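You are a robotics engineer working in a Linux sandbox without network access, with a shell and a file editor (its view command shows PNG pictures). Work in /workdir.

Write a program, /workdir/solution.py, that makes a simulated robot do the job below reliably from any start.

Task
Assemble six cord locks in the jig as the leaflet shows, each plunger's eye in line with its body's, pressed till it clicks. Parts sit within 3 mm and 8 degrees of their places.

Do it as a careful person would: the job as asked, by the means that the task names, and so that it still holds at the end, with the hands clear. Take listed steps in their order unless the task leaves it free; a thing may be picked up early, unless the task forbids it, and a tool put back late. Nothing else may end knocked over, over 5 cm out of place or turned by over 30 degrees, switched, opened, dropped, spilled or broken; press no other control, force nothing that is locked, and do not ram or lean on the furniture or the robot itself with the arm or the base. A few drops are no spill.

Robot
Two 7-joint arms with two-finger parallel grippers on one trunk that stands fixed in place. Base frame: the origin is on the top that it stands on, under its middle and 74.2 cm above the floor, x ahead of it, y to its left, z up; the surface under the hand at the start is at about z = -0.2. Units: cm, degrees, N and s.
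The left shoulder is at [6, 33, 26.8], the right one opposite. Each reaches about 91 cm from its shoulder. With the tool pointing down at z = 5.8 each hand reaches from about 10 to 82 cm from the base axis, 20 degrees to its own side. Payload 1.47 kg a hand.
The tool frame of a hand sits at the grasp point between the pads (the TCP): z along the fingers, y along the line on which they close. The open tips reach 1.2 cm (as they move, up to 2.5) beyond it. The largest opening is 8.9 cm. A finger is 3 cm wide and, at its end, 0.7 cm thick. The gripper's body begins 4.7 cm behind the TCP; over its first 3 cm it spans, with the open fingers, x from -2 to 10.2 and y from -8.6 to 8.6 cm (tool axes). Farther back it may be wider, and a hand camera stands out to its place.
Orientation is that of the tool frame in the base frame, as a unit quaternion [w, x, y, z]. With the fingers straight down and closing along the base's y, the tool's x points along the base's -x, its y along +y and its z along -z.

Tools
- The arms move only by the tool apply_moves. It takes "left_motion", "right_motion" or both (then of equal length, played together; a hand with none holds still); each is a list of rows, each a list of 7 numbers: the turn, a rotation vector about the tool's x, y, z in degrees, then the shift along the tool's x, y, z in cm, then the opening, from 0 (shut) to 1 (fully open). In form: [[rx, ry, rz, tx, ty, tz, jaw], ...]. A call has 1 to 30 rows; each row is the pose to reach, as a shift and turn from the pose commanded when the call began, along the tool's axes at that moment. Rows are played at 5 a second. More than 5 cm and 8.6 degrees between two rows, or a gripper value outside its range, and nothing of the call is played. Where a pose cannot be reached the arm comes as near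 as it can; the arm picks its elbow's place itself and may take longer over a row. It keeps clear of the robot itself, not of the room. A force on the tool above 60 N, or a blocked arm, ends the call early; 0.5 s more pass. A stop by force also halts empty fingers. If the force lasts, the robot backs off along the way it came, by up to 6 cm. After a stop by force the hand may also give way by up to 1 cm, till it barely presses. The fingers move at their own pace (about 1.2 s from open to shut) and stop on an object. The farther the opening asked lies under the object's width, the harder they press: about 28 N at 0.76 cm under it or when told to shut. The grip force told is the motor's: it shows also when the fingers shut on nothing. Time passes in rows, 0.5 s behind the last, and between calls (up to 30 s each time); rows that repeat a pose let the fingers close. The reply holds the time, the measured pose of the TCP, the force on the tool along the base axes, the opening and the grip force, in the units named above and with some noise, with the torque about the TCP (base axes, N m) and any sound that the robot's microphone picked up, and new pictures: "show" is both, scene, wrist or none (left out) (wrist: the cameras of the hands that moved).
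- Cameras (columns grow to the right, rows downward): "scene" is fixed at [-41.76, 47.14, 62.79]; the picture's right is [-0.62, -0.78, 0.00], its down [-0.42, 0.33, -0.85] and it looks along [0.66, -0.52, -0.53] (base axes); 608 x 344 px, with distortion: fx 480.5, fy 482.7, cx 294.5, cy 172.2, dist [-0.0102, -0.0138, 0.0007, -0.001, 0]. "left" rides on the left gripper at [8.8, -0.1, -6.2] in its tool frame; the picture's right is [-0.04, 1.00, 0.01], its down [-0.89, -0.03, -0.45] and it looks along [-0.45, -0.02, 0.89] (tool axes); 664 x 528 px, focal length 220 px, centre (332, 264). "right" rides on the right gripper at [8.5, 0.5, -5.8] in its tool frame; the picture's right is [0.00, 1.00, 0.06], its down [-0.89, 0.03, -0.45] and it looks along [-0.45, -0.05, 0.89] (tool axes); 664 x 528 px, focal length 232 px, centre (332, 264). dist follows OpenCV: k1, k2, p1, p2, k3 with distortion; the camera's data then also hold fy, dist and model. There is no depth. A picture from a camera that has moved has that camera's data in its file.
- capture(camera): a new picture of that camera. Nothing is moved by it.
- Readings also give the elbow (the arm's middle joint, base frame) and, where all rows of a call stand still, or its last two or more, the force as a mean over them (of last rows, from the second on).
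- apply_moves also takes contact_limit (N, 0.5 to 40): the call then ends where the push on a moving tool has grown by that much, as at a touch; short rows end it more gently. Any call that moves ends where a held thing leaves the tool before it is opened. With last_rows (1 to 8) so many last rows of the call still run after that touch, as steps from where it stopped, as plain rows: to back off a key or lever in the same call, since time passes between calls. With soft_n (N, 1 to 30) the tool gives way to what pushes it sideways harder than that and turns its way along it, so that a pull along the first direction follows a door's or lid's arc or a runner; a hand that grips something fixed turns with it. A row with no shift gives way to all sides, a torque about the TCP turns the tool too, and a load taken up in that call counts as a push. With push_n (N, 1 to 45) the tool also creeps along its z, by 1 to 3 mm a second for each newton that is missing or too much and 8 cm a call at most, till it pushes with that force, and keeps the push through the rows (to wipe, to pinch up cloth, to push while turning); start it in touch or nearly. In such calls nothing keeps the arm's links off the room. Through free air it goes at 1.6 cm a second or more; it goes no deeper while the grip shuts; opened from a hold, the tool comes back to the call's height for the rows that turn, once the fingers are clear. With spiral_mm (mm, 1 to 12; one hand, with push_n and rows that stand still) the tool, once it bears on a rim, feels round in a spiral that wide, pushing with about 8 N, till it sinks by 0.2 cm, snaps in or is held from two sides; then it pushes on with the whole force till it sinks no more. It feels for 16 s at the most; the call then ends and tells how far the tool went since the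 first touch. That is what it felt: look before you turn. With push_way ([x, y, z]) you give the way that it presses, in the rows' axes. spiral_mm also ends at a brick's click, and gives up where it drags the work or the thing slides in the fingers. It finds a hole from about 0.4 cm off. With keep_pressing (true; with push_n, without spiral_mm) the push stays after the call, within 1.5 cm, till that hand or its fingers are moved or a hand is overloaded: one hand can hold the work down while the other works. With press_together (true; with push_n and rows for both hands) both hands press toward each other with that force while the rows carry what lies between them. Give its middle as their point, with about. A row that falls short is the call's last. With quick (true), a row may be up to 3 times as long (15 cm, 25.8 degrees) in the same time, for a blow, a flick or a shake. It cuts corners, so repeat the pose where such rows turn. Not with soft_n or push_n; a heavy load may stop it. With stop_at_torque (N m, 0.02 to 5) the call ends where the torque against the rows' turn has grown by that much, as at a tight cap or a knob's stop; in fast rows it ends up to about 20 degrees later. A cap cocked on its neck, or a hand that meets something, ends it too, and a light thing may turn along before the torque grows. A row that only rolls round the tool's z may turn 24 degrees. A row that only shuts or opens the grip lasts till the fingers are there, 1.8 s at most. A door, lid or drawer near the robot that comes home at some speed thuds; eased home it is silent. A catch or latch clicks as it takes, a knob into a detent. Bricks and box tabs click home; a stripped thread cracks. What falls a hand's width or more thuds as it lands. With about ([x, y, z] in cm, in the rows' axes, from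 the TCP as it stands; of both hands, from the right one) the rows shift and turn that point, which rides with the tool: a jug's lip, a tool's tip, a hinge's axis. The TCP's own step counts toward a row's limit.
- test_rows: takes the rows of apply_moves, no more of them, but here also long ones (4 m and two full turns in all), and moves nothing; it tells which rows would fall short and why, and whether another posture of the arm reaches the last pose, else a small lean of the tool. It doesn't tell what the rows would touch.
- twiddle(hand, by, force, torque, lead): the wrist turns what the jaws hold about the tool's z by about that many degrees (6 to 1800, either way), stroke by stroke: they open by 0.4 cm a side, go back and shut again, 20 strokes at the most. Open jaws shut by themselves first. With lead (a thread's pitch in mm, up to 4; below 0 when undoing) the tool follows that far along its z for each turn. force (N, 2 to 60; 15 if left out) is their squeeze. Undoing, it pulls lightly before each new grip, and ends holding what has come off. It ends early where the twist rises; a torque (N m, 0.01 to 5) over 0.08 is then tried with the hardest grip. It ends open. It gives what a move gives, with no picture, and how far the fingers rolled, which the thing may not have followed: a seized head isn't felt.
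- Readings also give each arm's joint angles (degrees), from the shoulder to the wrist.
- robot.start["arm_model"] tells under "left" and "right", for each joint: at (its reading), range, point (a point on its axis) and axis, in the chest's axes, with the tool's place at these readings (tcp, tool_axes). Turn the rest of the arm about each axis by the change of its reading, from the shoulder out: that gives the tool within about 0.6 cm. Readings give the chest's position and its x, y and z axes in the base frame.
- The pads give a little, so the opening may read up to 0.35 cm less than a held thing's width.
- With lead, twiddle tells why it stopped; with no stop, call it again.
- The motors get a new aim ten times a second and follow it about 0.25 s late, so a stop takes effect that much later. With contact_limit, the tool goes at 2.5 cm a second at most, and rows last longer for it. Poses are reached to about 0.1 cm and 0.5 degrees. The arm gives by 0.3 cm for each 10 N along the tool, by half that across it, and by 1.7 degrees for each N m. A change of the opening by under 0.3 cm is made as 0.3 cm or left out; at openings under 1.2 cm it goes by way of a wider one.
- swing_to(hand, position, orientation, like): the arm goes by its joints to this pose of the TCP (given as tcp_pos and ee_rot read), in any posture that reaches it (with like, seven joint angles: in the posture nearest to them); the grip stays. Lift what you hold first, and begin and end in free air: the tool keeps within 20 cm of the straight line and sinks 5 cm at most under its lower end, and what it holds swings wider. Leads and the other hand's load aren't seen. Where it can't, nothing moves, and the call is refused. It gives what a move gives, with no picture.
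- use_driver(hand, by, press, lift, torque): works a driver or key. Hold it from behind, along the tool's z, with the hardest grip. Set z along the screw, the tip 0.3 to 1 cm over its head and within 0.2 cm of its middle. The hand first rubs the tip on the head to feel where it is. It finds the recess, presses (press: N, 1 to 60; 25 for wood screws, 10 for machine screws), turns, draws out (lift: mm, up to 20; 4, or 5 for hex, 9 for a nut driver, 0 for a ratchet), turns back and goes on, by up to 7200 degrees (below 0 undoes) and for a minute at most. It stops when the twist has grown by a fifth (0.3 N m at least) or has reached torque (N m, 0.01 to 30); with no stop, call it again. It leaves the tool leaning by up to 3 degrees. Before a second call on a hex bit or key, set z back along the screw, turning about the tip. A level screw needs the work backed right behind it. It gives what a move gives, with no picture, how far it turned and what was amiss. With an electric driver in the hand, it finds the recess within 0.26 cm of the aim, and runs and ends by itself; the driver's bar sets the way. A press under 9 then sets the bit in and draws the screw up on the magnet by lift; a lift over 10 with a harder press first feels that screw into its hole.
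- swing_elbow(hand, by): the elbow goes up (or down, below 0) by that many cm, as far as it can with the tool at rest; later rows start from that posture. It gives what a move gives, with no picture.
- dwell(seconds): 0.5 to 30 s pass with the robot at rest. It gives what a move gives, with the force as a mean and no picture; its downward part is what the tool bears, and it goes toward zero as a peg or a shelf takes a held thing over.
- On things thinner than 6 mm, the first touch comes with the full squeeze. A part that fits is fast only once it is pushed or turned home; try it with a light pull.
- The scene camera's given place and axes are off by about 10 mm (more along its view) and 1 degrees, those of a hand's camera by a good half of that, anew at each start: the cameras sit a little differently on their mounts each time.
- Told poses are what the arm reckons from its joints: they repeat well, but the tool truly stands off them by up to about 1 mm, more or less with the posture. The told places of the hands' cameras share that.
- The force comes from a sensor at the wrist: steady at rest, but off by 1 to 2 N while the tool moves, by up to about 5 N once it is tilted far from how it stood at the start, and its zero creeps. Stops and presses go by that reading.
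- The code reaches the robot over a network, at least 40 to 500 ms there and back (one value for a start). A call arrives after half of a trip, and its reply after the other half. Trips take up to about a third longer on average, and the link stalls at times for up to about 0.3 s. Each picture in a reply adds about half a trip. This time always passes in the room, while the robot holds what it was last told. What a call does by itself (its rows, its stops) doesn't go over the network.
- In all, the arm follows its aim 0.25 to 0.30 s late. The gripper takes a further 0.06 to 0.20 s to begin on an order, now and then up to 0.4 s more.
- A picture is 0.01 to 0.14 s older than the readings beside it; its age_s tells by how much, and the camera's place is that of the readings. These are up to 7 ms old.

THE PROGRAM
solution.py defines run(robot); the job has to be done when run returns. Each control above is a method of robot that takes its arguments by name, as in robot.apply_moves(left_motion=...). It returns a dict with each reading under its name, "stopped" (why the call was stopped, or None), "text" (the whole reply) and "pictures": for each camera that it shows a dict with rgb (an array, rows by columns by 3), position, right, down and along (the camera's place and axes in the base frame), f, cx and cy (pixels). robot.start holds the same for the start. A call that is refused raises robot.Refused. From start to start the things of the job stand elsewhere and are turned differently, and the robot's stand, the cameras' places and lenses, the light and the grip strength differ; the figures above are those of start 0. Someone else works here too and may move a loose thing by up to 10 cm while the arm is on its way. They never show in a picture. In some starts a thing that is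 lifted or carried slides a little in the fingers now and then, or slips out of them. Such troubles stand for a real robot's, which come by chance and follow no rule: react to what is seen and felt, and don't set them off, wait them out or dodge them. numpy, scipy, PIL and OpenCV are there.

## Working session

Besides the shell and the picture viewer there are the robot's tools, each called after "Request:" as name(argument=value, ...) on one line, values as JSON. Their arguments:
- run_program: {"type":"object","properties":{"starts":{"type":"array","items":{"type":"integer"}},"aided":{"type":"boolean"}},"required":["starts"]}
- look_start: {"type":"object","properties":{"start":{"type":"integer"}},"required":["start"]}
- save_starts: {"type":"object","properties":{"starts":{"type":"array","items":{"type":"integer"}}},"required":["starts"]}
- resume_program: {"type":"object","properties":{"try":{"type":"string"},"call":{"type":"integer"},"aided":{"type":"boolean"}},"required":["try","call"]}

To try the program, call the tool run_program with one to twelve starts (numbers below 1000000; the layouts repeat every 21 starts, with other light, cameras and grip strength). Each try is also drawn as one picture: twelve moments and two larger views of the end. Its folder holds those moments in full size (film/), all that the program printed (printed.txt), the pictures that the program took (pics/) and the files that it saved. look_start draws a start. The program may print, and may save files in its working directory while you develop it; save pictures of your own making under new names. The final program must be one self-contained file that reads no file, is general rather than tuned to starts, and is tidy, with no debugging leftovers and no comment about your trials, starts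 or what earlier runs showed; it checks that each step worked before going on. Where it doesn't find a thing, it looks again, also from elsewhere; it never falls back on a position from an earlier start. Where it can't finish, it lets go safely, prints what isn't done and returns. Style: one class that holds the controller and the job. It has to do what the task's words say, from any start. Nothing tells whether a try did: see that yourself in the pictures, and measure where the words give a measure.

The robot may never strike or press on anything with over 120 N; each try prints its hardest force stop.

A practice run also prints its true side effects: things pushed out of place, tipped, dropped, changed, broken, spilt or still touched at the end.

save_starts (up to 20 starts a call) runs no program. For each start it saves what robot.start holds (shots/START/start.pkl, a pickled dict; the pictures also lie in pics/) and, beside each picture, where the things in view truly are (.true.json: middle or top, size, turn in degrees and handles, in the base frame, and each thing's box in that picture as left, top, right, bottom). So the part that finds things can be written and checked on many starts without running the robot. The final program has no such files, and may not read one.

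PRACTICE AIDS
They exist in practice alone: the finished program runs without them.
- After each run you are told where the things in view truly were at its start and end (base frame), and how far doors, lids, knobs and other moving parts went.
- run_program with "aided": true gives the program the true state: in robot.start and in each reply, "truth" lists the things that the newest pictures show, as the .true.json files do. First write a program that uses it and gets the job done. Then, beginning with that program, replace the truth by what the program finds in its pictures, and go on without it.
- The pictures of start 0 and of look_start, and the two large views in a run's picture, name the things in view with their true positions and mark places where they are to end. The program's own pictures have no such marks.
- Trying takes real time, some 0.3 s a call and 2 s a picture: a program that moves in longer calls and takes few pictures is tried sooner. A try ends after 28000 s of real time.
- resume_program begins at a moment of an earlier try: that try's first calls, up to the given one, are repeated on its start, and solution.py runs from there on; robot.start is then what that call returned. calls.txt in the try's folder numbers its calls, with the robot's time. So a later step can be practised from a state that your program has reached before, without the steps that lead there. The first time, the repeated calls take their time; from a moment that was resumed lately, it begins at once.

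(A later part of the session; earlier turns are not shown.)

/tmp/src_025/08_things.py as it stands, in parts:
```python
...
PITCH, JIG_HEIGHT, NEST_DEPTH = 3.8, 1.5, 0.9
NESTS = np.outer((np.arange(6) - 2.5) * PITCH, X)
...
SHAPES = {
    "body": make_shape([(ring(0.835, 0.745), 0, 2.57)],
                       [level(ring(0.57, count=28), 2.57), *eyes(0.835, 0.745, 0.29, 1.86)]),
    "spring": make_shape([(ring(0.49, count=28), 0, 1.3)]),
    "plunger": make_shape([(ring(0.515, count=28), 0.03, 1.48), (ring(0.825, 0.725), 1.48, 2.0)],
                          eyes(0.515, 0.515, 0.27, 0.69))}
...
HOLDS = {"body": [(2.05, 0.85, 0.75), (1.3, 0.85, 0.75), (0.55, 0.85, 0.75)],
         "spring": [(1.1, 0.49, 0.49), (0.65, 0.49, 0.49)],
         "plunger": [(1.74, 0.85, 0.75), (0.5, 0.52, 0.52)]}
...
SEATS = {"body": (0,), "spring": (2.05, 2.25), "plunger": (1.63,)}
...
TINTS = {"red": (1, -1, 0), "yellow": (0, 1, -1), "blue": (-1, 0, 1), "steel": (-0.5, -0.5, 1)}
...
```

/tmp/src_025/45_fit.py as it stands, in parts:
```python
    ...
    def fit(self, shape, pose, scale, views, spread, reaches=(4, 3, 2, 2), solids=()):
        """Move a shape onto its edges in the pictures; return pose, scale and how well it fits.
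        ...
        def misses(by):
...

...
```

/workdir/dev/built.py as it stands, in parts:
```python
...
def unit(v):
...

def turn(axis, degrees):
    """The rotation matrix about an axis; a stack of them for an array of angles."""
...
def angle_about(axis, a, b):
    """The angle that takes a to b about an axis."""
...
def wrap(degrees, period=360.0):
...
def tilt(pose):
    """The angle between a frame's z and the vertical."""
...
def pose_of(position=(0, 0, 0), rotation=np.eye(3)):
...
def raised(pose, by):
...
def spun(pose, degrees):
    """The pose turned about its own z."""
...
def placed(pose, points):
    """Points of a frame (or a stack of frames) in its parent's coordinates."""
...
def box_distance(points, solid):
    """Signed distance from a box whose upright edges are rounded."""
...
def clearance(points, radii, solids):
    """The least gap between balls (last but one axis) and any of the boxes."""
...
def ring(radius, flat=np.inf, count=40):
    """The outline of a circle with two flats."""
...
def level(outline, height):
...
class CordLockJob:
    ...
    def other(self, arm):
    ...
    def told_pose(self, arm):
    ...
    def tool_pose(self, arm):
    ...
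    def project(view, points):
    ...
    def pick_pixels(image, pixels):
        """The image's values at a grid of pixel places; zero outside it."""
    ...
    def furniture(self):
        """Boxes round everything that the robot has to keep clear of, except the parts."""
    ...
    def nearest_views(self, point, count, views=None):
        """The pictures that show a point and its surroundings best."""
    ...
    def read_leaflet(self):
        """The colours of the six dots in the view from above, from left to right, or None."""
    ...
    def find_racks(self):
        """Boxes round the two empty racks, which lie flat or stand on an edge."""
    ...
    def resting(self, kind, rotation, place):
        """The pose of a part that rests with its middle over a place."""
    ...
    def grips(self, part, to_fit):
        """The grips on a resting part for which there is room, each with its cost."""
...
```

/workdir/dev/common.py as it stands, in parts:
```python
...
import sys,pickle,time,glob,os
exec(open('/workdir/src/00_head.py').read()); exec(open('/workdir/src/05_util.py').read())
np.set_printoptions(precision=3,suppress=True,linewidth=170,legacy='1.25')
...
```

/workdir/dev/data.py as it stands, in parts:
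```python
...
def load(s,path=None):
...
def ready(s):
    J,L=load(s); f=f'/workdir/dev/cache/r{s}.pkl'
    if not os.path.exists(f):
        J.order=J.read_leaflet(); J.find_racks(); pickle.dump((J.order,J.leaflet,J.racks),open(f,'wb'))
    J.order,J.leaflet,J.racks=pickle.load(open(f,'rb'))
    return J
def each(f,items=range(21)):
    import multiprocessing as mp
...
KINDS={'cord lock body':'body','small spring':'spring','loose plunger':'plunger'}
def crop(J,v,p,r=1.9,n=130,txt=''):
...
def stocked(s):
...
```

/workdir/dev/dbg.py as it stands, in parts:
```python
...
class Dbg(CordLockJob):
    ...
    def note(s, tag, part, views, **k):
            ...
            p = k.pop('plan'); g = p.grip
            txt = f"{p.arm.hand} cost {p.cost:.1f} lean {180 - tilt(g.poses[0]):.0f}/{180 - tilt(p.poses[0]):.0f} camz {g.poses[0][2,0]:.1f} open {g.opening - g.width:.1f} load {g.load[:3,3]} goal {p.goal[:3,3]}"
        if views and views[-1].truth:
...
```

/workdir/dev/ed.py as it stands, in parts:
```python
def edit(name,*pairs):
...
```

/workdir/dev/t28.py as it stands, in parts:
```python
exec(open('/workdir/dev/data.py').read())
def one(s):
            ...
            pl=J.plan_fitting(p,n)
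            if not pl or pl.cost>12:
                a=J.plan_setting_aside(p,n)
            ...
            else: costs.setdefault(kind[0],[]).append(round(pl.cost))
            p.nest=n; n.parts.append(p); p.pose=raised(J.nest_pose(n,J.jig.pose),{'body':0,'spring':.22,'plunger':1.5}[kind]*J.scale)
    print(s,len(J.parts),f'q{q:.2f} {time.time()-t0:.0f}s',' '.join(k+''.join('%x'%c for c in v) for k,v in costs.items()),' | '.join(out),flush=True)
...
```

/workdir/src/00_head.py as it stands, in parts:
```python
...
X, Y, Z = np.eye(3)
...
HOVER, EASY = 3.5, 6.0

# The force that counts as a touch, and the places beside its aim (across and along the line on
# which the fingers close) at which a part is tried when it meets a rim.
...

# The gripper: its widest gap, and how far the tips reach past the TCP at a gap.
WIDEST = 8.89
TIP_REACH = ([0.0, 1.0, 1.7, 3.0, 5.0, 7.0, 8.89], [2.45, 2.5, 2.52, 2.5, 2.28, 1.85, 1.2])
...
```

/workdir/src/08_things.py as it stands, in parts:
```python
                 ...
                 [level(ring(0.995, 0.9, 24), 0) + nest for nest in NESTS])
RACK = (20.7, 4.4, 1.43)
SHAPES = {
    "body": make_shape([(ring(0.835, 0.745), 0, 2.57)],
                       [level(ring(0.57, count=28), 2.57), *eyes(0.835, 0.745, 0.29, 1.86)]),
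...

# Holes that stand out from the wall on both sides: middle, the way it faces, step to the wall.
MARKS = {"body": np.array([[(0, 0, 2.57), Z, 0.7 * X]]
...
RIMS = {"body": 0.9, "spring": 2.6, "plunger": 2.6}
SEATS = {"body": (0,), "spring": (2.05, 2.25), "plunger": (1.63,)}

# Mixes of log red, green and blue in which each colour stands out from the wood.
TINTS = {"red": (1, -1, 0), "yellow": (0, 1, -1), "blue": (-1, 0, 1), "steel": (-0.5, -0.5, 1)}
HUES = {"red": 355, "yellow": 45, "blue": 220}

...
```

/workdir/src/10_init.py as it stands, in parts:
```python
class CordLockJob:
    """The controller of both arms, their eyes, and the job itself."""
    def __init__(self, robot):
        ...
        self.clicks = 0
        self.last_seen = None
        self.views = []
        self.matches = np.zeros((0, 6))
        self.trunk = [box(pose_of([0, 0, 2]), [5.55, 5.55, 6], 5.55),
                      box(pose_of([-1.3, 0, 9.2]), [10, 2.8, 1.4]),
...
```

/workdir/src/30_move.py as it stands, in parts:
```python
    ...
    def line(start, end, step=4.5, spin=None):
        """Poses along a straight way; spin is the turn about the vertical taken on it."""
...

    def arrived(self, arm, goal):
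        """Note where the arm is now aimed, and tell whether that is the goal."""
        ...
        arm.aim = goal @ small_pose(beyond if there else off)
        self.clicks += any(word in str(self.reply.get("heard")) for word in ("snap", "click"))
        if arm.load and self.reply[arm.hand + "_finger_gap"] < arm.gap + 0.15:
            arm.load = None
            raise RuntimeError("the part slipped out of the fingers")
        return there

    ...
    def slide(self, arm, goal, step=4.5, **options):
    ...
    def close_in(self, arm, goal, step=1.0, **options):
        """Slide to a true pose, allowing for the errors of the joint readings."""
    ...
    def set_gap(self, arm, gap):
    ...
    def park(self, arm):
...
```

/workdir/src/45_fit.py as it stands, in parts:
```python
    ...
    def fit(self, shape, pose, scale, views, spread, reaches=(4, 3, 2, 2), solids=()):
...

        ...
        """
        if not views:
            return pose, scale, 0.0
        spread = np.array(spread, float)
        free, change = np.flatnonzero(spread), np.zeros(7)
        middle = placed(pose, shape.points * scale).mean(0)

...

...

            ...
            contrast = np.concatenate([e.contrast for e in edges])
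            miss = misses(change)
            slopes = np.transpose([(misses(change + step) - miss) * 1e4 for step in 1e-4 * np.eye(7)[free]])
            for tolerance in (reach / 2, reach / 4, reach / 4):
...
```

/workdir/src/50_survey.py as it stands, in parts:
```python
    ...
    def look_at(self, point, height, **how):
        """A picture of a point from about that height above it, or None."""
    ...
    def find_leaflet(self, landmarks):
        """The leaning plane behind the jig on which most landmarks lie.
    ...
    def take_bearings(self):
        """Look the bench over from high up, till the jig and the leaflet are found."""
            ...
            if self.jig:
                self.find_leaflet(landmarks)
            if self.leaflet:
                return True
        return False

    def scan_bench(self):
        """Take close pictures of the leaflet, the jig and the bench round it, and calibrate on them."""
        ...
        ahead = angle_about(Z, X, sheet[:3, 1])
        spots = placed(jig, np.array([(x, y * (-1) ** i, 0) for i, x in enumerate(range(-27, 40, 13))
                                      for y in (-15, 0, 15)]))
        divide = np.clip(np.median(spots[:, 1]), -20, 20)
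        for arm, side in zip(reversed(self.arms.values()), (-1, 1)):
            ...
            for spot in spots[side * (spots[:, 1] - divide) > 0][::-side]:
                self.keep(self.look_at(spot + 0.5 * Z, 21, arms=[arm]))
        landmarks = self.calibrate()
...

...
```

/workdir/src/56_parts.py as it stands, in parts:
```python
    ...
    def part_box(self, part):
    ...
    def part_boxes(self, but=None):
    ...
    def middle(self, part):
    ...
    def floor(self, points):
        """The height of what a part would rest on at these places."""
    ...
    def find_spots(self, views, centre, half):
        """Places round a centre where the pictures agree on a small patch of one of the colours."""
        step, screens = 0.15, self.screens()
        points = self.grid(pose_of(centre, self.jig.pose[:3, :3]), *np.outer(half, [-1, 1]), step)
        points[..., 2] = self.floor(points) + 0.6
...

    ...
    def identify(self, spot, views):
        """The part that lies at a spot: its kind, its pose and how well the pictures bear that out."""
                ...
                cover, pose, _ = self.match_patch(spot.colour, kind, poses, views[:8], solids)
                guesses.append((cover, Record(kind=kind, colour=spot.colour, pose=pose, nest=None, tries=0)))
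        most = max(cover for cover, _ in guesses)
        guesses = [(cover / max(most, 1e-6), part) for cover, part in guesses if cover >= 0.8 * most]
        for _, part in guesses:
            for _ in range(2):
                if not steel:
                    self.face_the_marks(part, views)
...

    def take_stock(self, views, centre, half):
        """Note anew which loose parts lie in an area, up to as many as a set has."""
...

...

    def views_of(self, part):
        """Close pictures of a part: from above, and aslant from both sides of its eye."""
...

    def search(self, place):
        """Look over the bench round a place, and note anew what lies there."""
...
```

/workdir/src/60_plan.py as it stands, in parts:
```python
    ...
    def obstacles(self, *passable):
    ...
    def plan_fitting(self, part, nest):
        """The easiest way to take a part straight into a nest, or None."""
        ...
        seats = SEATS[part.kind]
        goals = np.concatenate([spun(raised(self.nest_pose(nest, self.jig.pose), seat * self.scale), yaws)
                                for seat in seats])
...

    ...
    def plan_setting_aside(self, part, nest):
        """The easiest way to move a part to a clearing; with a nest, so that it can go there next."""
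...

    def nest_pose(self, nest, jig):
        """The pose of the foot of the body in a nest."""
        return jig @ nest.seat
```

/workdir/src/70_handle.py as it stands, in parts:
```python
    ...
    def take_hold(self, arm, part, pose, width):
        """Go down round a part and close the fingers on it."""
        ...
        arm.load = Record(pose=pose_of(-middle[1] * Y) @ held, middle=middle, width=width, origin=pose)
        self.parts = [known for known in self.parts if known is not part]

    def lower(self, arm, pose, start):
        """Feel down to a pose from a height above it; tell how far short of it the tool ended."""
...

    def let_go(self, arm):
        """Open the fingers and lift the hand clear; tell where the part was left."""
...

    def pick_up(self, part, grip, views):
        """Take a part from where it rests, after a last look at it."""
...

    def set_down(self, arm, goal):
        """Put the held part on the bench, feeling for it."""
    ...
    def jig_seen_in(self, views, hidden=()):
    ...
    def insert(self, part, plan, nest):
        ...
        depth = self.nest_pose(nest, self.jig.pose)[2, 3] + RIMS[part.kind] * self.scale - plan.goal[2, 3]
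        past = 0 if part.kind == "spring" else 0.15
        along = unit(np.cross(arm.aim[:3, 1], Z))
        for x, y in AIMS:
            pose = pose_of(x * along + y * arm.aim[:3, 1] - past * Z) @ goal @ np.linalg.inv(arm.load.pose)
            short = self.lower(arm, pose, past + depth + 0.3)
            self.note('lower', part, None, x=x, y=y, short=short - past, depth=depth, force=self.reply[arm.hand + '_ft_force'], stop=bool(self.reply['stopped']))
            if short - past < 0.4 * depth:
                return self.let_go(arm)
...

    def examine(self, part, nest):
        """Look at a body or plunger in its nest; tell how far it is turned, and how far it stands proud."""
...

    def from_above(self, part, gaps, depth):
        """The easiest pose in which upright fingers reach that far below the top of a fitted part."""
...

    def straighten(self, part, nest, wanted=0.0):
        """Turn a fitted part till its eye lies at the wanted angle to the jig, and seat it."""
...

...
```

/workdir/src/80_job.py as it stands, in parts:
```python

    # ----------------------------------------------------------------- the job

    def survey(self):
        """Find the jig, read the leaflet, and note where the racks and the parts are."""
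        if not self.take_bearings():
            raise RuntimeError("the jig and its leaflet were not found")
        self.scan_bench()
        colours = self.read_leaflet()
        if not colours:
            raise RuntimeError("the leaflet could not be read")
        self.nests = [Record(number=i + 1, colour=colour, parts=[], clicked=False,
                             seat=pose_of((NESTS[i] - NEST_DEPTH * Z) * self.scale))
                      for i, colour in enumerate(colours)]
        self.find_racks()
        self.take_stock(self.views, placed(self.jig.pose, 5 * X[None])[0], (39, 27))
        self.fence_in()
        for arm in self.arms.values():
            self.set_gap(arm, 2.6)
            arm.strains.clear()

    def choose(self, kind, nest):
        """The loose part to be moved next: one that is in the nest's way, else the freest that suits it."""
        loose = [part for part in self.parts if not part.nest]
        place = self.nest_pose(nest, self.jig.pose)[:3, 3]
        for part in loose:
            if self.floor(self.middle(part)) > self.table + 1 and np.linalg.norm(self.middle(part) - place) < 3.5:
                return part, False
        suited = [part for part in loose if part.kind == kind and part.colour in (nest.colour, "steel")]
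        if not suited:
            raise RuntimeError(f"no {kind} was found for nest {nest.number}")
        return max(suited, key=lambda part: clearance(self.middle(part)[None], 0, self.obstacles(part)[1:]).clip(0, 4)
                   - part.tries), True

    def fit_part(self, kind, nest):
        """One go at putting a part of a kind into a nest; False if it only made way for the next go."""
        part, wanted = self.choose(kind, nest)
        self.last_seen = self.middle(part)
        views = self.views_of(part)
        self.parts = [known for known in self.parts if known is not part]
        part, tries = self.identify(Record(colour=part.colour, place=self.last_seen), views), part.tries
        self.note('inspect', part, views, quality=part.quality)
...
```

View /tmp/show.png

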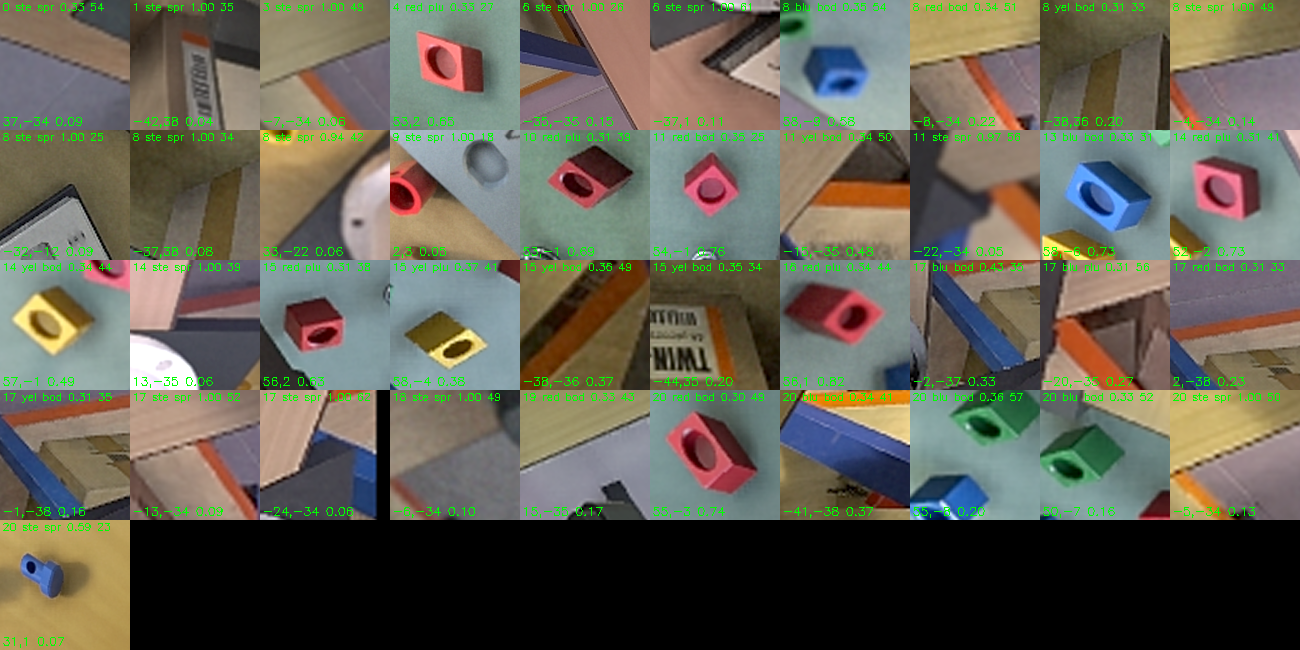

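```bash
cd /workdir && python3 - <<'E'
exec(open('dev/ed.py').read())
edit('00_head.py',(("# The force that counts","\n# The gripper:"),'''# The force that counts as a touch, and the forces with which a plunger is pressed in turn.
TOUCH, PRESSES = 5.5, (8, 16, 24, 31, 37, 42, 45, 45, 49, 53)

# Where a part is tried in turn when it meets a rim: shifts across and along the line on which
# the fingers close, and a turn about the vertical.
AIMS = [(0, 0, 0), (0.14, 0, 0), (-0.14, 0, 0), (0, 0.12, 3), (0, -0.12, -3), (0.28, 0, 0), (-0.28, 0, 0)]
'''))
edit('08_things.py',("RACK = (20.7, 4.4, 1.43)\n","RACK = (20.7, 4.4, 1.43)\nKINDS = (\"body\", \"spring\", \"plunger\")\n"),
("# Holes that stand out","""# The part of the bench that belongs to the job, in the jig's frame: its middle and half its size.
BENCH = ((4, 0, 0), (41.5, 29.5))

# Holes that stand out"""),
('''"plunger": (1.63,)}
''','''"plunger": (1.63,)}

# How far past that height each kind is aimed; a plunger must not click before it is in line.
PAST = {"body": 0.1, "spring": 0.0, "plunger": -0.2}
'''))
edit('10_init.py',("        self.last_seen = None\n","        self.last_seen = None\n        self.tried = []\n        self.extent = np.zeros(3)\n"))
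edit('45_fit.py',("""            miss = misses(change)
            slopes""","""            if not contrast.any():
                return pose, scale, 0.0
            miss = misses(change)
            slopes"""))
edit('56_parts.py',("pose=pose, nest=None, tries=0)","pose=pose, nest=None)"),
(("    def take_stock(","    def views_of("),'''    def tries_at(self, place):
        return sum(np.linalg.norm((place - tried)[:2]) < 1 for tried in self.tried)

    def lacking(self, kind, colour):
        """How many more parts of this sort the job needs than are known."""
        return (sum(colour in (nest.colour, "steel") for nest in self.nests)
                - sum((part.kind, part.colour) == (kind, colour) for part in self.parts))

    def forget(self, part):
        self.parts = [known for known in self.parts if known is not part]

    def take_stock(self, views, centre, half):
        """Note anew which loose parts lie in an area, up to as many as the job needs."""
        area = box(pose_of(centre, self.jig.pose[:3, :3]), [*half, 99])
        bench = box(self.jig.pose @ pose_of(BENCH[0]), [*BENCH[1], 99])
        self.parts = [part for part in self.parts if part.nest or box_distance(self.middle(part), area) > 0]
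        known, found = list(self.parts), []
        for spot in self.find_spots(views, centre, np.add(half, 3)):
            if (box_distance(spot.place, area) < 0.5 and box_distance(spot.place, bench) < 0
                    and clearance(spot.place[None], 0.2, self.part_boxes()) > 0):
                part = self.identify(spot, views)
                if part.quality > 0.36:
                    self.parts.append(part)
                    found.append((spot.score * part.quality ** 2 / (1 + self.tries_at(spot.place)), part))
        self.parts = known
        for _, part in sorted(found, key=lambda find: -find[0]):
            if self.lacking(part.kind, part.colour) > 0:
                self.parts.append(part)
        self.fence_in()

    def fence_in(self):
        """Count the bench beyond where the job's own things have lain as taken by other people's."""
        marks = [self.middle(part) for part in self.parts] + [0 * X, self.leaflet.pose[:3, 3]]
        marks, ways = placed(np.linalg.inv(self.jig.pose), np.array(marks)), np.array([X, -X, Y])
        self.extent = np.maximum(self.extent, (marks @ ways.T).max(0))
        self.fences = [box(self.jig.pose @ pose_of(way * (extent + gap + 50) - JIG_HEIGHT * Z),
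                           np.abs(way) * -100 + [150, 150, height])
                       for way, extent in zip(ways, self.extent) for gap, height in ((2.7, 3.5), (8, 13))]
        for arm in self.arms.values():
            arm.strains.clear()

'''),
(("    def search(",None),'''    def search_near(self, place):
        """Look over the bench round a place, and note anew what lies there."""
        place = np.r_[place[:2], self.table + 2]
        around = place + 9 * turn(Z, np.arange(0, 360, 90) + 35 * len(self.tried)) @ X
        views = [self.look_at(spot, 20) for spot in [place, *around]]
        self.take_stock([view for view in views if view], place, (14, 14))

    def search_bench(self):
        """Look over the whole bench, each time from other places, and note anew what lies on it."""
        spots = self.bench_spots() + 4 * turn(Z, 110 * len(self.tried)) @ X
        views = [self.look_at(spot, 21) for spot in spots]
        self.take_stock([view for view in views if view], placed(self.jig.pose, np.array(BENCH[:1]))[0], BENCH[1])
'''),
("""        step, screens = 0.15, self.screens()
""","""        if not views:
            return []
        step, screens = 0.15, self.screens()
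"""),
("""        for _, part in guesses:
            for _ in range(2):
                if not steel:""","""        for _, part in guesses:
            for _ in range(2):
                if not steel:"""))
edit('50_survey.py',("""        spots = placed(jig, np.array([(x, y * (-1) ** i, 0) for i, x in enumerate(range(-27, 40, 13))
                                      for y in (-15, 0, 15)]))
""","""        spots = self.bench_spots()
"""),("self.look_at(spot + 0.5 * Z, 21, arms=[arm])","self.look_at(spot, 21, arms=[arm])"),
("    def scan_bench(",'''    def bench_spots(self):
        """Places to look at, in a zigzag over the bench."""
        return placed(self.jig.pose, np.array([(x, y * (-1) ** i, 0.5) for i, x in enumerate(range(-27, 40, 13))
                                               for y in (-15, 0, 15)]))

    def scan_bench('''),("        self.find_leaflet(landmarks)\n        return landmarks\n","        self.find_leaflet(landmarks)\n"))
edit('70_handle.py',
("        self.parts = [known for known in self.parts if known is not part]\n","        self.forget(part)\n"),
("""        past = 0 if part.kind == "spring" else 0.15
        along = unit(np.cross(arm.aim[:3, 1], Z))
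        for x, y in AIMS:
            pose = pose_of(x * along + y * arm.aim[:3, 1] - past * Z) @ goal @ np.linalg.inv(arm.load.pose)
""","""        past, along = PAST[part.kind], unit(np.cross(arm.aim[:3, 1], Z))
        for x, y, yaw in AIMS:
            pose = (pose_of(x * along + y * arm.aim[:3, 1] - past * Z) @ spun(goal, yaw * (part.kind == "body"))
                    @ np.linalg.inv(arm.load.pose))
"""),("if short - past < 0.4 * depth:","if short - past < 0.45 * depth:"),
(("    def examine(","    def from_above("),'''    def examine(self, part):
        """Look at a body or plunger in its nest: how far it is turned and stands proud; None if it is not seen."""
        views = self.views_of(part)
        others = [self.part_box(known) for known in self.parts if known is not part and known.kind != "spring"]
        starts = spun(raised(self.nest_pose(part.nest), SEATS[part.kind][0] * self.scale), np.arange(-90, 90, 15))
        fits = [self.fit(SHAPES[part.kind], start, self.scale, views, (0.15, 0.15, 0.3, 1, 1, 10, 0),
                         (4, 3, 2, 2, 2), self.screens() + others) for start in (part.pose, *starts)]
        pose, _, quality = max(fits, key=lambda fit: fit[2])
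        part.pose = self.jig.pose @ np.linalg.inv(self.jig_seen_in(views)) @ pose
        off = np.linalg.inv(self.nest_pose(part.nest)) @ part.pose
        self.note('exam', part, views, quality=quality)
        if quality < 0.35 or tilt(off) > 10 or np.linalg.norm(off[:2, 3]) > 0.4:
            return None
        return wrap(angle_about(Z, X, off[:3, 0]), 180), off[2, 3] - SEATS[part.kind][0] * self.scale

'''),
(("    def straighten(",None),'''    def straighten(self, part, by, proud):
        """Turn a fitted part about its axis, and push it down where it stands proud."""
        width = 2 * HOLDS[part.kind][0][1] * self.scale
        arm, pose = self.from_above(part, (width, width + 0.7), 0.5)
        self.take_hold(arm, part, pose, width)
        arm.load = None
        self.parts.append(part)
        self.close_in(arm, spun(pose, -by), contact_limit=2 * TOUCH)
        if proud > 0.2:
            self.lower(arm, raised(spun(pose, -by), -proud), proud)
        self.release(arm, width)
        part.pose = spun(part.pose, by)

    def count_parts(self, nest):
        """How many of its parts a nest shows from above: a coloured rim, a pale coil in it, a head on it."""
        foot = self.nest_pose(nest)
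        view = self.look_at(foot[:3, 3] + 2.3 * Z, 12)
        if not view:
            raise RuntimeError(f"no camera can look into nest {nest.number}")
        rings = [level(ring(radius), height) for radius, height in
                 ((0.66, 2.57), (0.12, 1.45), (0.36, 1.45), (0.42, 1.45), (0.48, 1.45))]
        points = placed(self.jig_seen_in([view]) @ nest.seat, np.array(rings) * self.scale)
        rim, middle, *coil = np.float32(self.pick_pixels(view.rgb, self.project(view, points)))
        tint, bright = np.log(np.median(rim, axis=0) + 10) @ TINTS[nest.colour], rim.max(1).mean() + 1
        head, coil = middle.max(1).mean() / bright, (np.min(coil, 2).max(0).mean() - middle.min(1).mean()) / bright
        self.note('bore', Record(kind='body', colour=nest.colour, pose=foot), view, tint=tint, head=head, coil=coil)
        return 0 if tint < 0.4 else 3 if head > 0.8 else 2 if coil > 0.08 else 1

    def press(self, nest):
        """Push the plunger down with the shut fingertips, harder and harder, till it clicks."""
        arm, pose = self.from_above(nest.parts[-1], (0,), 0)
        clicks, motion, drifted = self.clicks, arm.hand + "_motion", np.zeros(3)
        self.lower(arm, raised(pose, -0.1), 0.5)
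        for force in PRESSES:
            drift = (pose[:3, 3] - self.tool_pose(arm)[:3, 3]) @ pose[:3, :3] * [1, 1, 0]
            if force <= 45:
                self.reply = self.robot.apply_moves(**{motion: [[0, 0, 0, *drift, 0]] * 10}, push_n=force)
            else:
                self.reply = self.robot.apply_moves(**{motion: [[0, 0, 0, *(drift + 0.2 * Z), 0]] * 10})
            drifted += drift
            self.listen()
            self.note('press', nest.parts[-1], None, force=self.reply[arm.hand + '_ft_force'], at=self.tool_pose(arm)[:3, 3] - pose[:3, 3], heard=self.reply.get("heard"))
            if self.clicks > clicks or self.reply["stopped"]:
                break
        slack = -drifted - (0.034 * force + 0.15) * Z
        shifts = [*np.linspace(slack / 6, slack, 6), slack - Z] if not self.reply["stopped"] else [-Z]
        self.reply = self.robot.apply_moves(**{motion: [[0, 0, 0, *shift, 0] for shift in shifts]})
        self.arrived(arm, self.told_pose(arm))
        self.slide(arm, raised(arm.aim, HOVER))
'''),
(("    def let_go(","    def pick_up("),'''    def release(self, arm, width):
        """Open the fingers a little wider than a part, and lift the hand clear."""
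        self.set_gap(arm, width + 0.6)
        self.slide(arm, raised(arm.aim, HOVER + 1), 1)

    def let_go(self, arm):
        """Let go of the part in the hand; tell where it was left."""
        load, arm.load = arm.load, None
        left_at = self.tool_pose(arm) @ load.pose
        self.release(arm, load.width)
        return left_at

'''),
("self.nest_pose(nest, self.jig.pose)","self.nest_pose(nest)"))
edit('60_plan.py',("self.nest_pose(nest, self.jig.pose)","self.nest_pose(nest)"),("def nest_pose(self, nest, jig):","def nest_pose(self, nest):"),("return jig @ nest.seat","return self.jig.pose @ nest.seat"))
edit('30_move.py',("""        self.clicks += any(word in str(self.reply.get("heard")) for word in ("snap", "click"))
""","""        self.listen()
"""),("""            arm.load = None
            raise""","""            arm.load, self.last_seen = None, arm.aim[:3, 3]
            raise"""),
("    def arrived(",'''    def listen(self):
        self.clicks += any(word in str(self.reply.get("heard")) for word in ("snap", "click"))

    def arrived('''))
open('src/80_job.py','w').write('''
    # ----------------------------------------------------------------- the job

    def survey(self):
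        """Find the jig, read the leaflet, and note where the racks and the parts are."""
        if not self.take_bearings():
            raise RuntimeError("the jig and its leaflet were not found")
        self.scan_bench()
        colours = self.read_leaflet()
        if not colours:
            raise RuntimeError("the leaflet could not be read")
        self.nests = [Record(number=i + 1, colour=colour, parts=[], checked=0, clicked=False, yaws={},
                             seat=pose_of((NESTS[i] - NEST_DEPTH * Z) * self.scale))
                      for i, colour in enumerate(colours)]
        self.find_racks()
        for arm in self.arms.values():
            self.set_gap(arm, 2.6)
        self.take_stock(self.views, placed(self.jig.pose, np.array(BENCH[:1]))[0], BENCH[1])
        if len(self.parts) < len(KINDS) * len(self.nests):
            self.search_bench()

    def distance(self, part, place):
        return np.linalg.norm((self.middle(part) - place)[:2])

    def choose(self, kind, nest):
        """The loose part to be moved next, and whether it is for the nest or only in its way."""
        loose = [part for part in self.parts if not part.nest]
        for part in loose:
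            if (self.floor(self.middle(part)) > self.table + 1 and self.tries_at(self.middle(part)) < 4
                    and self.distance(part, self.nest_pose(nest)[:3, 3]) < 3.5):
                return part, False
        suited = [part for part in loose if part.kind == kind and part.colour in (nest.colour, "steel")]
        if not suited:
            raise RuntimeError(f"no {kind} was found for nest {nest.number}")

        def merit(part):
            room = clearance(self.middle(part)[None], 0, self.obstacles(part)[1:])
            return min(room, 2.5) - self.tries_at(self.middle(part)) - self.distance(part, self.last_seen) / 300

        return max(suited, key=merit), True

    def inspect(self, part):
        """Have a close look at a loose part; return the part as it is now seen, and the pictures."""
        self.last_seen = self.middle(part)
        self.tried.append(self.last_seen)
        views = self.views_of(part)
        self.forget(part)
        for spot in self.find_spots(views, self.last_seen, (4, 4)):
            if spot.colour == part.colour and self.distance(part, spot.place) < 1:
                seen = self.identify(spot, views)
                self.note('inspect', seen, views, quality=seen.quality, spot=spot.score)
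                if seen.kind == part.kind and seen.quality > 0.4:
                    self.parts.append(seen)
                    return seen, views
        self.note('gone', part, views)
        raise RuntimeError(f"the {part.kind} is not where it was")

    def set_aside(self, part, views, plan):
        if not plan:
            raise RuntimeError(f"there is no room to grip the {part.kind}")
        self.note('aside', part, None, plan=plan)
        self.pick_up(part, plan.grip, views)
        part.pose = self.set_down(plan.arm, plan.goal)
        self.parts.append(part)
        self.last_seen = self.middle(part)
        self.tried = [place for place in self.tried if self.distance(part, place) > 1.5]

    def fit_part(self, kind, nest):
        """Put a part of a kind into a nest, or else move something so that the next go can."""
        part, wanted = self.choose(kind, nest)
        part, views = self.inspect(part)
        plan = self.plan_fitting(part, nest) if wanted else None
        if not plan or plan.cost > EASY and tilt(part.pose) > 45:
            aside = self.plan_setting_aside(part, nest if wanted else None)
            if aside and (not plan or aside.cost < plan.cost - 1.5):
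                return self.set_aside(part, views, aside)
        if not plan:
            near = [other for other in self.parts if other is not part and not other.nest
                    and self.distance(other, self.last_seen) < 4]
            if near:
                part, views = self.inspect(min(near, key=lambda other: self.distance(other, self.last_seen)))
            return self.set_aside(part, views, self.plan_setting_aside(part, None))
        self.note('plan', part, None, plan=plan)
        self.pick_up(part, plan.grip, views)
        self.last_seen = plan.goal[:3, 3]
        self.enter(nest, self.insert(part, plan, nest))

    def enter(self, nest, pose=None):
        """Note that the next part is in a nest."""
        kind = KINDS[len(nest.parts)]
        if pose is None or kind == "spring":
            pose = raised(self.nest_pose(nest), (0.2 if kind == "spring" else SEATS[kind][0]) * self.scale)
        nest.parts.append(Record(kind=kind, colour="steel" if kind == "spring" else nest.colour,
                                 pose=pose, nest=nest, turns=0))
        self.parts.append(nest.parts[-1])

    def strike_off(self, nest, count):
        """Note that a nest holds no more than so many parts."""
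        for part in nest.parts[count:]:
            self.forget(part)
        nest.parts, nest.checked = nest.parts[:count], min(nest.checked, count)

    def check(self, nest):
        """See that the next part in a nest sits as it should, and put it straight if it does not."""
        part = nest.parts[nest.checked]
        seen = self.count_parts(nest) > 1 if part.kind == "spring" else self.examine(part)
        if not seen:
            self.strike_off(nest, nest.checked)
            raise RuntimeError(f"the {part.kind} is not seen in nest {nest.number}")
        if part.kind != "spring":
            nest.yaws[part.kind], proud = seen
            by = (nest.yaws["body"] / 2 if part.kind == "plunger" else 0) - nest.yaws[part.kind]
            if (abs(by) > 2.5 + 0.5 * part.turns or proud > 0.2) and part.turns < 4 and not nest.clicked:
                part.turns += 1
                return self.straighten(part, by, proud)
        if part.kind == "body":
            mouth = placed(np.linalg.inv(self.jig.pose) @ part.pose, 2.3 * Z[None])[0]
            nest.seat[:2, 3] = mouth[:2]
        nest.checked += 1

    def go_on_with(self, nest):
        """Do the next thing that a nest needs."""
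        clicks = self.clicks
        try:
            if nest.checked < len(nest.parts):
                self.check(nest)
            elif len(nest.parts) < len(KINDS):
                self.fit_part(KINDS[len(nest.parts)], nest)
            else:
                nest.checked -= 1
                self.press(nest)
        finally:
            nest.clicked |= self.clicks > clicks and len(nest.parts) == len(KINDS)

    def make_safe(self):
        """Put back what a hand holds, and lift the hands clear."""
        for arm in self.arms.values():
            if arm.aim[2, 3] < self.table + 9:
                if not arm.load:
                    self.set_gap(arm, max(arm.gap, self.reply[arm.hand + "_finger_gap"] + 0.5))
                self.slide(arm, raised(arm.aim, HOVER), 1)
            if arm.load:
                self.last_seen = self.set_down(arm, arm.load.origin @ arm.load.pose)[:3, 3]

    def look_again(self, nest, everywhere):
        """After a mishap, see what the nest holds and where the loose parts are."""
        if nest.parts and not nest.clicked:
            count = self.count_parts(nest)
            self.strike_off(nest, count)
            if count == len(nest.parts) + 1:
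                self.enter(nest)
        self.search_near(self.last_seen)
        if everywhere or len(self.parts) < len(KINDS) * len(self.nests):
            self.search_bench()

    def build_up(self, nest, count):
        """Work at a nest till it holds so many parts, all checked and the last one clicked, or give up."""
        mishaps, troubled = 0, False
        for _ in range(24):
            if nest.checked >= count and (count < len(KINDS) or nest.clicked) or mishaps > 7:
                return
            try:
                if troubled or any(arm.load for arm in self.arms.values()):
                    self.make_safe()
                    self.look_again(nest, mishaps == 4)
                    troubled = False
                else:
                    self.go_on_with(nest)
            except (RuntimeError, self.robot.Refused) as mishap:
                print("Looking again, since", mishap)
                mishaps, troubled = mishaps + 1, True

    def note(self, *a, **k):
        pass

    def report(self):
        for nest in self.nests:
            if len(nest.parts) < len(KINDS):
                print(f"Not done: nest {nest.number} has no {KINDS[len(nest.parts)]}.")
            elif not nest.clicked:
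                print(f"Not done: the plunger in nest {nest.number} has not clicked.")
            elif nest.checked < len(KINDS) or np.ptp([0, *nest.yaws.values()]) > 8:
                print(f"Not done: the eyes in nest {nest.number} are not seen to be in line.")
            else:
                print(f"Done: the {nest.colour} cord lock in nest {nest.number}.")

    def assemble(self):
        try:
            self.survey()
            self.last_seen = self.jig.pose[:3, 3]
            for count, _, nest in itertools.product((1, 2, 3), range(2), self.nests):
                self.build_up(nest, count)
            self.make_safe()
        except (RuntimeError, self.robot.Refused) as mishap:
            print("Not done:", mishap)
        for arm in self.arms.values():
            self.park(arm)
        self.report()


def run(robot):
    CordLockJob(robot).assemble()
''')
edit('/workdir/dev/t28.py',("J.nest_pose(n,J.jig.pose)","J.nest_pose(n)"),("pl.cost>12","pl.cost>9"))
edit('/workdir/dev/data.py',("""    if not os.path.exists(f):
        J.take_stock(J.views,placed(J.jig.pose,np.array([[5,0,0]]))[0],(39,27)); pickle.dump(J.parts,open(f,'wb'))
    J.parts=pickle.load(open(f,'rb')); J.fence_in()
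    J.nests=[Record(number=i+1,colour=c,seat=pose_of((NESTS[i]-NEST_DEPTH*Z)*J.scale),parts=[]) for i,c in enumerate(J.order)]
""","""    for a in J.arms.values(): a.limits[5,0]=2
    J.nests=[Record(number=i+1,colour=c,seat=pose_of((NESTS[i]-NEST_DEPTH*Z)*J.scale),parts=[]) for i,c in enumerate(J.order)]
    if not os.path.exists(f):
        J.take_stock(J.views,placed(J.jig.pose,np.array(BENCH[:1]))[0],BENCH[1]); pickle.dump(J.parts,open(f,'wb'))
    J.parts=pickle.load(open(f,'rb')); J.fence_in()
"""))
edit('/workdir/dev/dbg.py',("g.poses[0]","g.pose"),("p.poses[0]","p.pose"))
E
sh dev/mk.sh; time python3 dev/t28.py 7 8 20 16 12 9
```

```text
built
8 18 q1.00 22s b100000 s111211 p543 p1[18.  2.] None>3.2 | p2[15. -4.] 10.7>3.4 | p5[26. 19.] None>None
7 18 q1.00 29s b201000 s122221 p5337 p4[29.  6.] None>5.0 | p5[15. 19.] None>5.4
20 18 q1.00 28s b040100 s221212 p585 p2[39. 16.] None>5.2 | p3[51. 30.] None>4.3 | p6[29. 11.] None>5.0
16 18 q1.00 26s b131500 s126135 p644 p1[46. 12.] None>4.8 | p2[ 9. 15.] None>4.9 | p3[25. 27.] None>4.9
9 18 q1.00 15s b000100 s111114 p54333 p5[41. 29.] None>2.9
12 18 q1.00 22s b12010 s21311 p35424 b1[15. -2.] None>4.6 | s6[ 10. -26.] 9.5>13.4 | p4[ 24. -14.] None>5.8
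real	1m12.544s
user	2m18.036s
sys	0m3.460s
```

```bash
cd /workdir && cat > dev/t36.py <<'E'
exec(open('/workdir/dev/data.py').read())
np.set_printoptions(precision=2, suppress=True, linewidth=200)
J=stocked(8); p=min(J.parts,key=lambda p:J.distance(p,np.array([26,19,0])))
inv=np.linalg.inv(J.jig.pose); print(J.scale,placed(inv,J.middle(p)[None]),(inv@p.pose)[:3,2],[round(float(box_distance(J.middle(p),b)),1) for b in J.furniture()], len(J.grips(p,False)))
ims=[crop(J,v,J.middle(p),5,260) for v in J.nearest_views(J.middle(p)+2*Z,4)]; cv2.imwrite('/tmp/show.png',np.hstack(ims)[...,::-1])
J=stocked(12); 
for yaw in range(0,360,45):
  for roll in (0,90):
    p=Record(kind='body',colour='red',nest=None,pose=J.resting('body',turn(Z,yaw)@turn(X,90)@turn(Z,roll),np.array([23.7,22.5,0]))); J.parts.append(p)
    a=J.plan_fitting(p,J.nests[3]); b=J.plan_setting_aside(p,J.nests[3]); print(yaw,roll,len(J.grips(p,True)),a and a.cost,b and (b.cost,tilt(b.goal))); J.forget(p)
E
python3 dev/t36.py
```

```text
1.0671052995915147 [[-13.46  -2.95  -0.86]] [ 0.21 -0.96  0.16] [0.7, 0.7, 1.1, 22.1, 43.1, 24.5, 10.4] 0
0 0 12 None (inf, 89.99999999999999)
0 90 14 None (inf, 89.99999999999999)
45 0 12 None (inf, 89.99999999999999)
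45 90 14 None (inf, 89.99999999999999)
90 0 17 None (inf, 89.99999999999999)
90 90 19 None (inf, 89.99999999999999)
135 0 2 None (inf, 89.99999999999999)
135 90 4 None (inf, 89.99999999999999)
180 0 0 None (inf, 89.99999999999999)
180 90 0 None (inf, 89.99999999999999)
225 0 4 None (inf, 89.99999999999999)
225 90 4 None (inf, 89.99999999999999)
270 0 17 None (inf, 89.99999999999999)
270 90 19 None (inf, 89.99999999999999)
315 0 17 None (inf, 89.99999999999999)
315 90 19 None (inf, 89.99999999999999)
```

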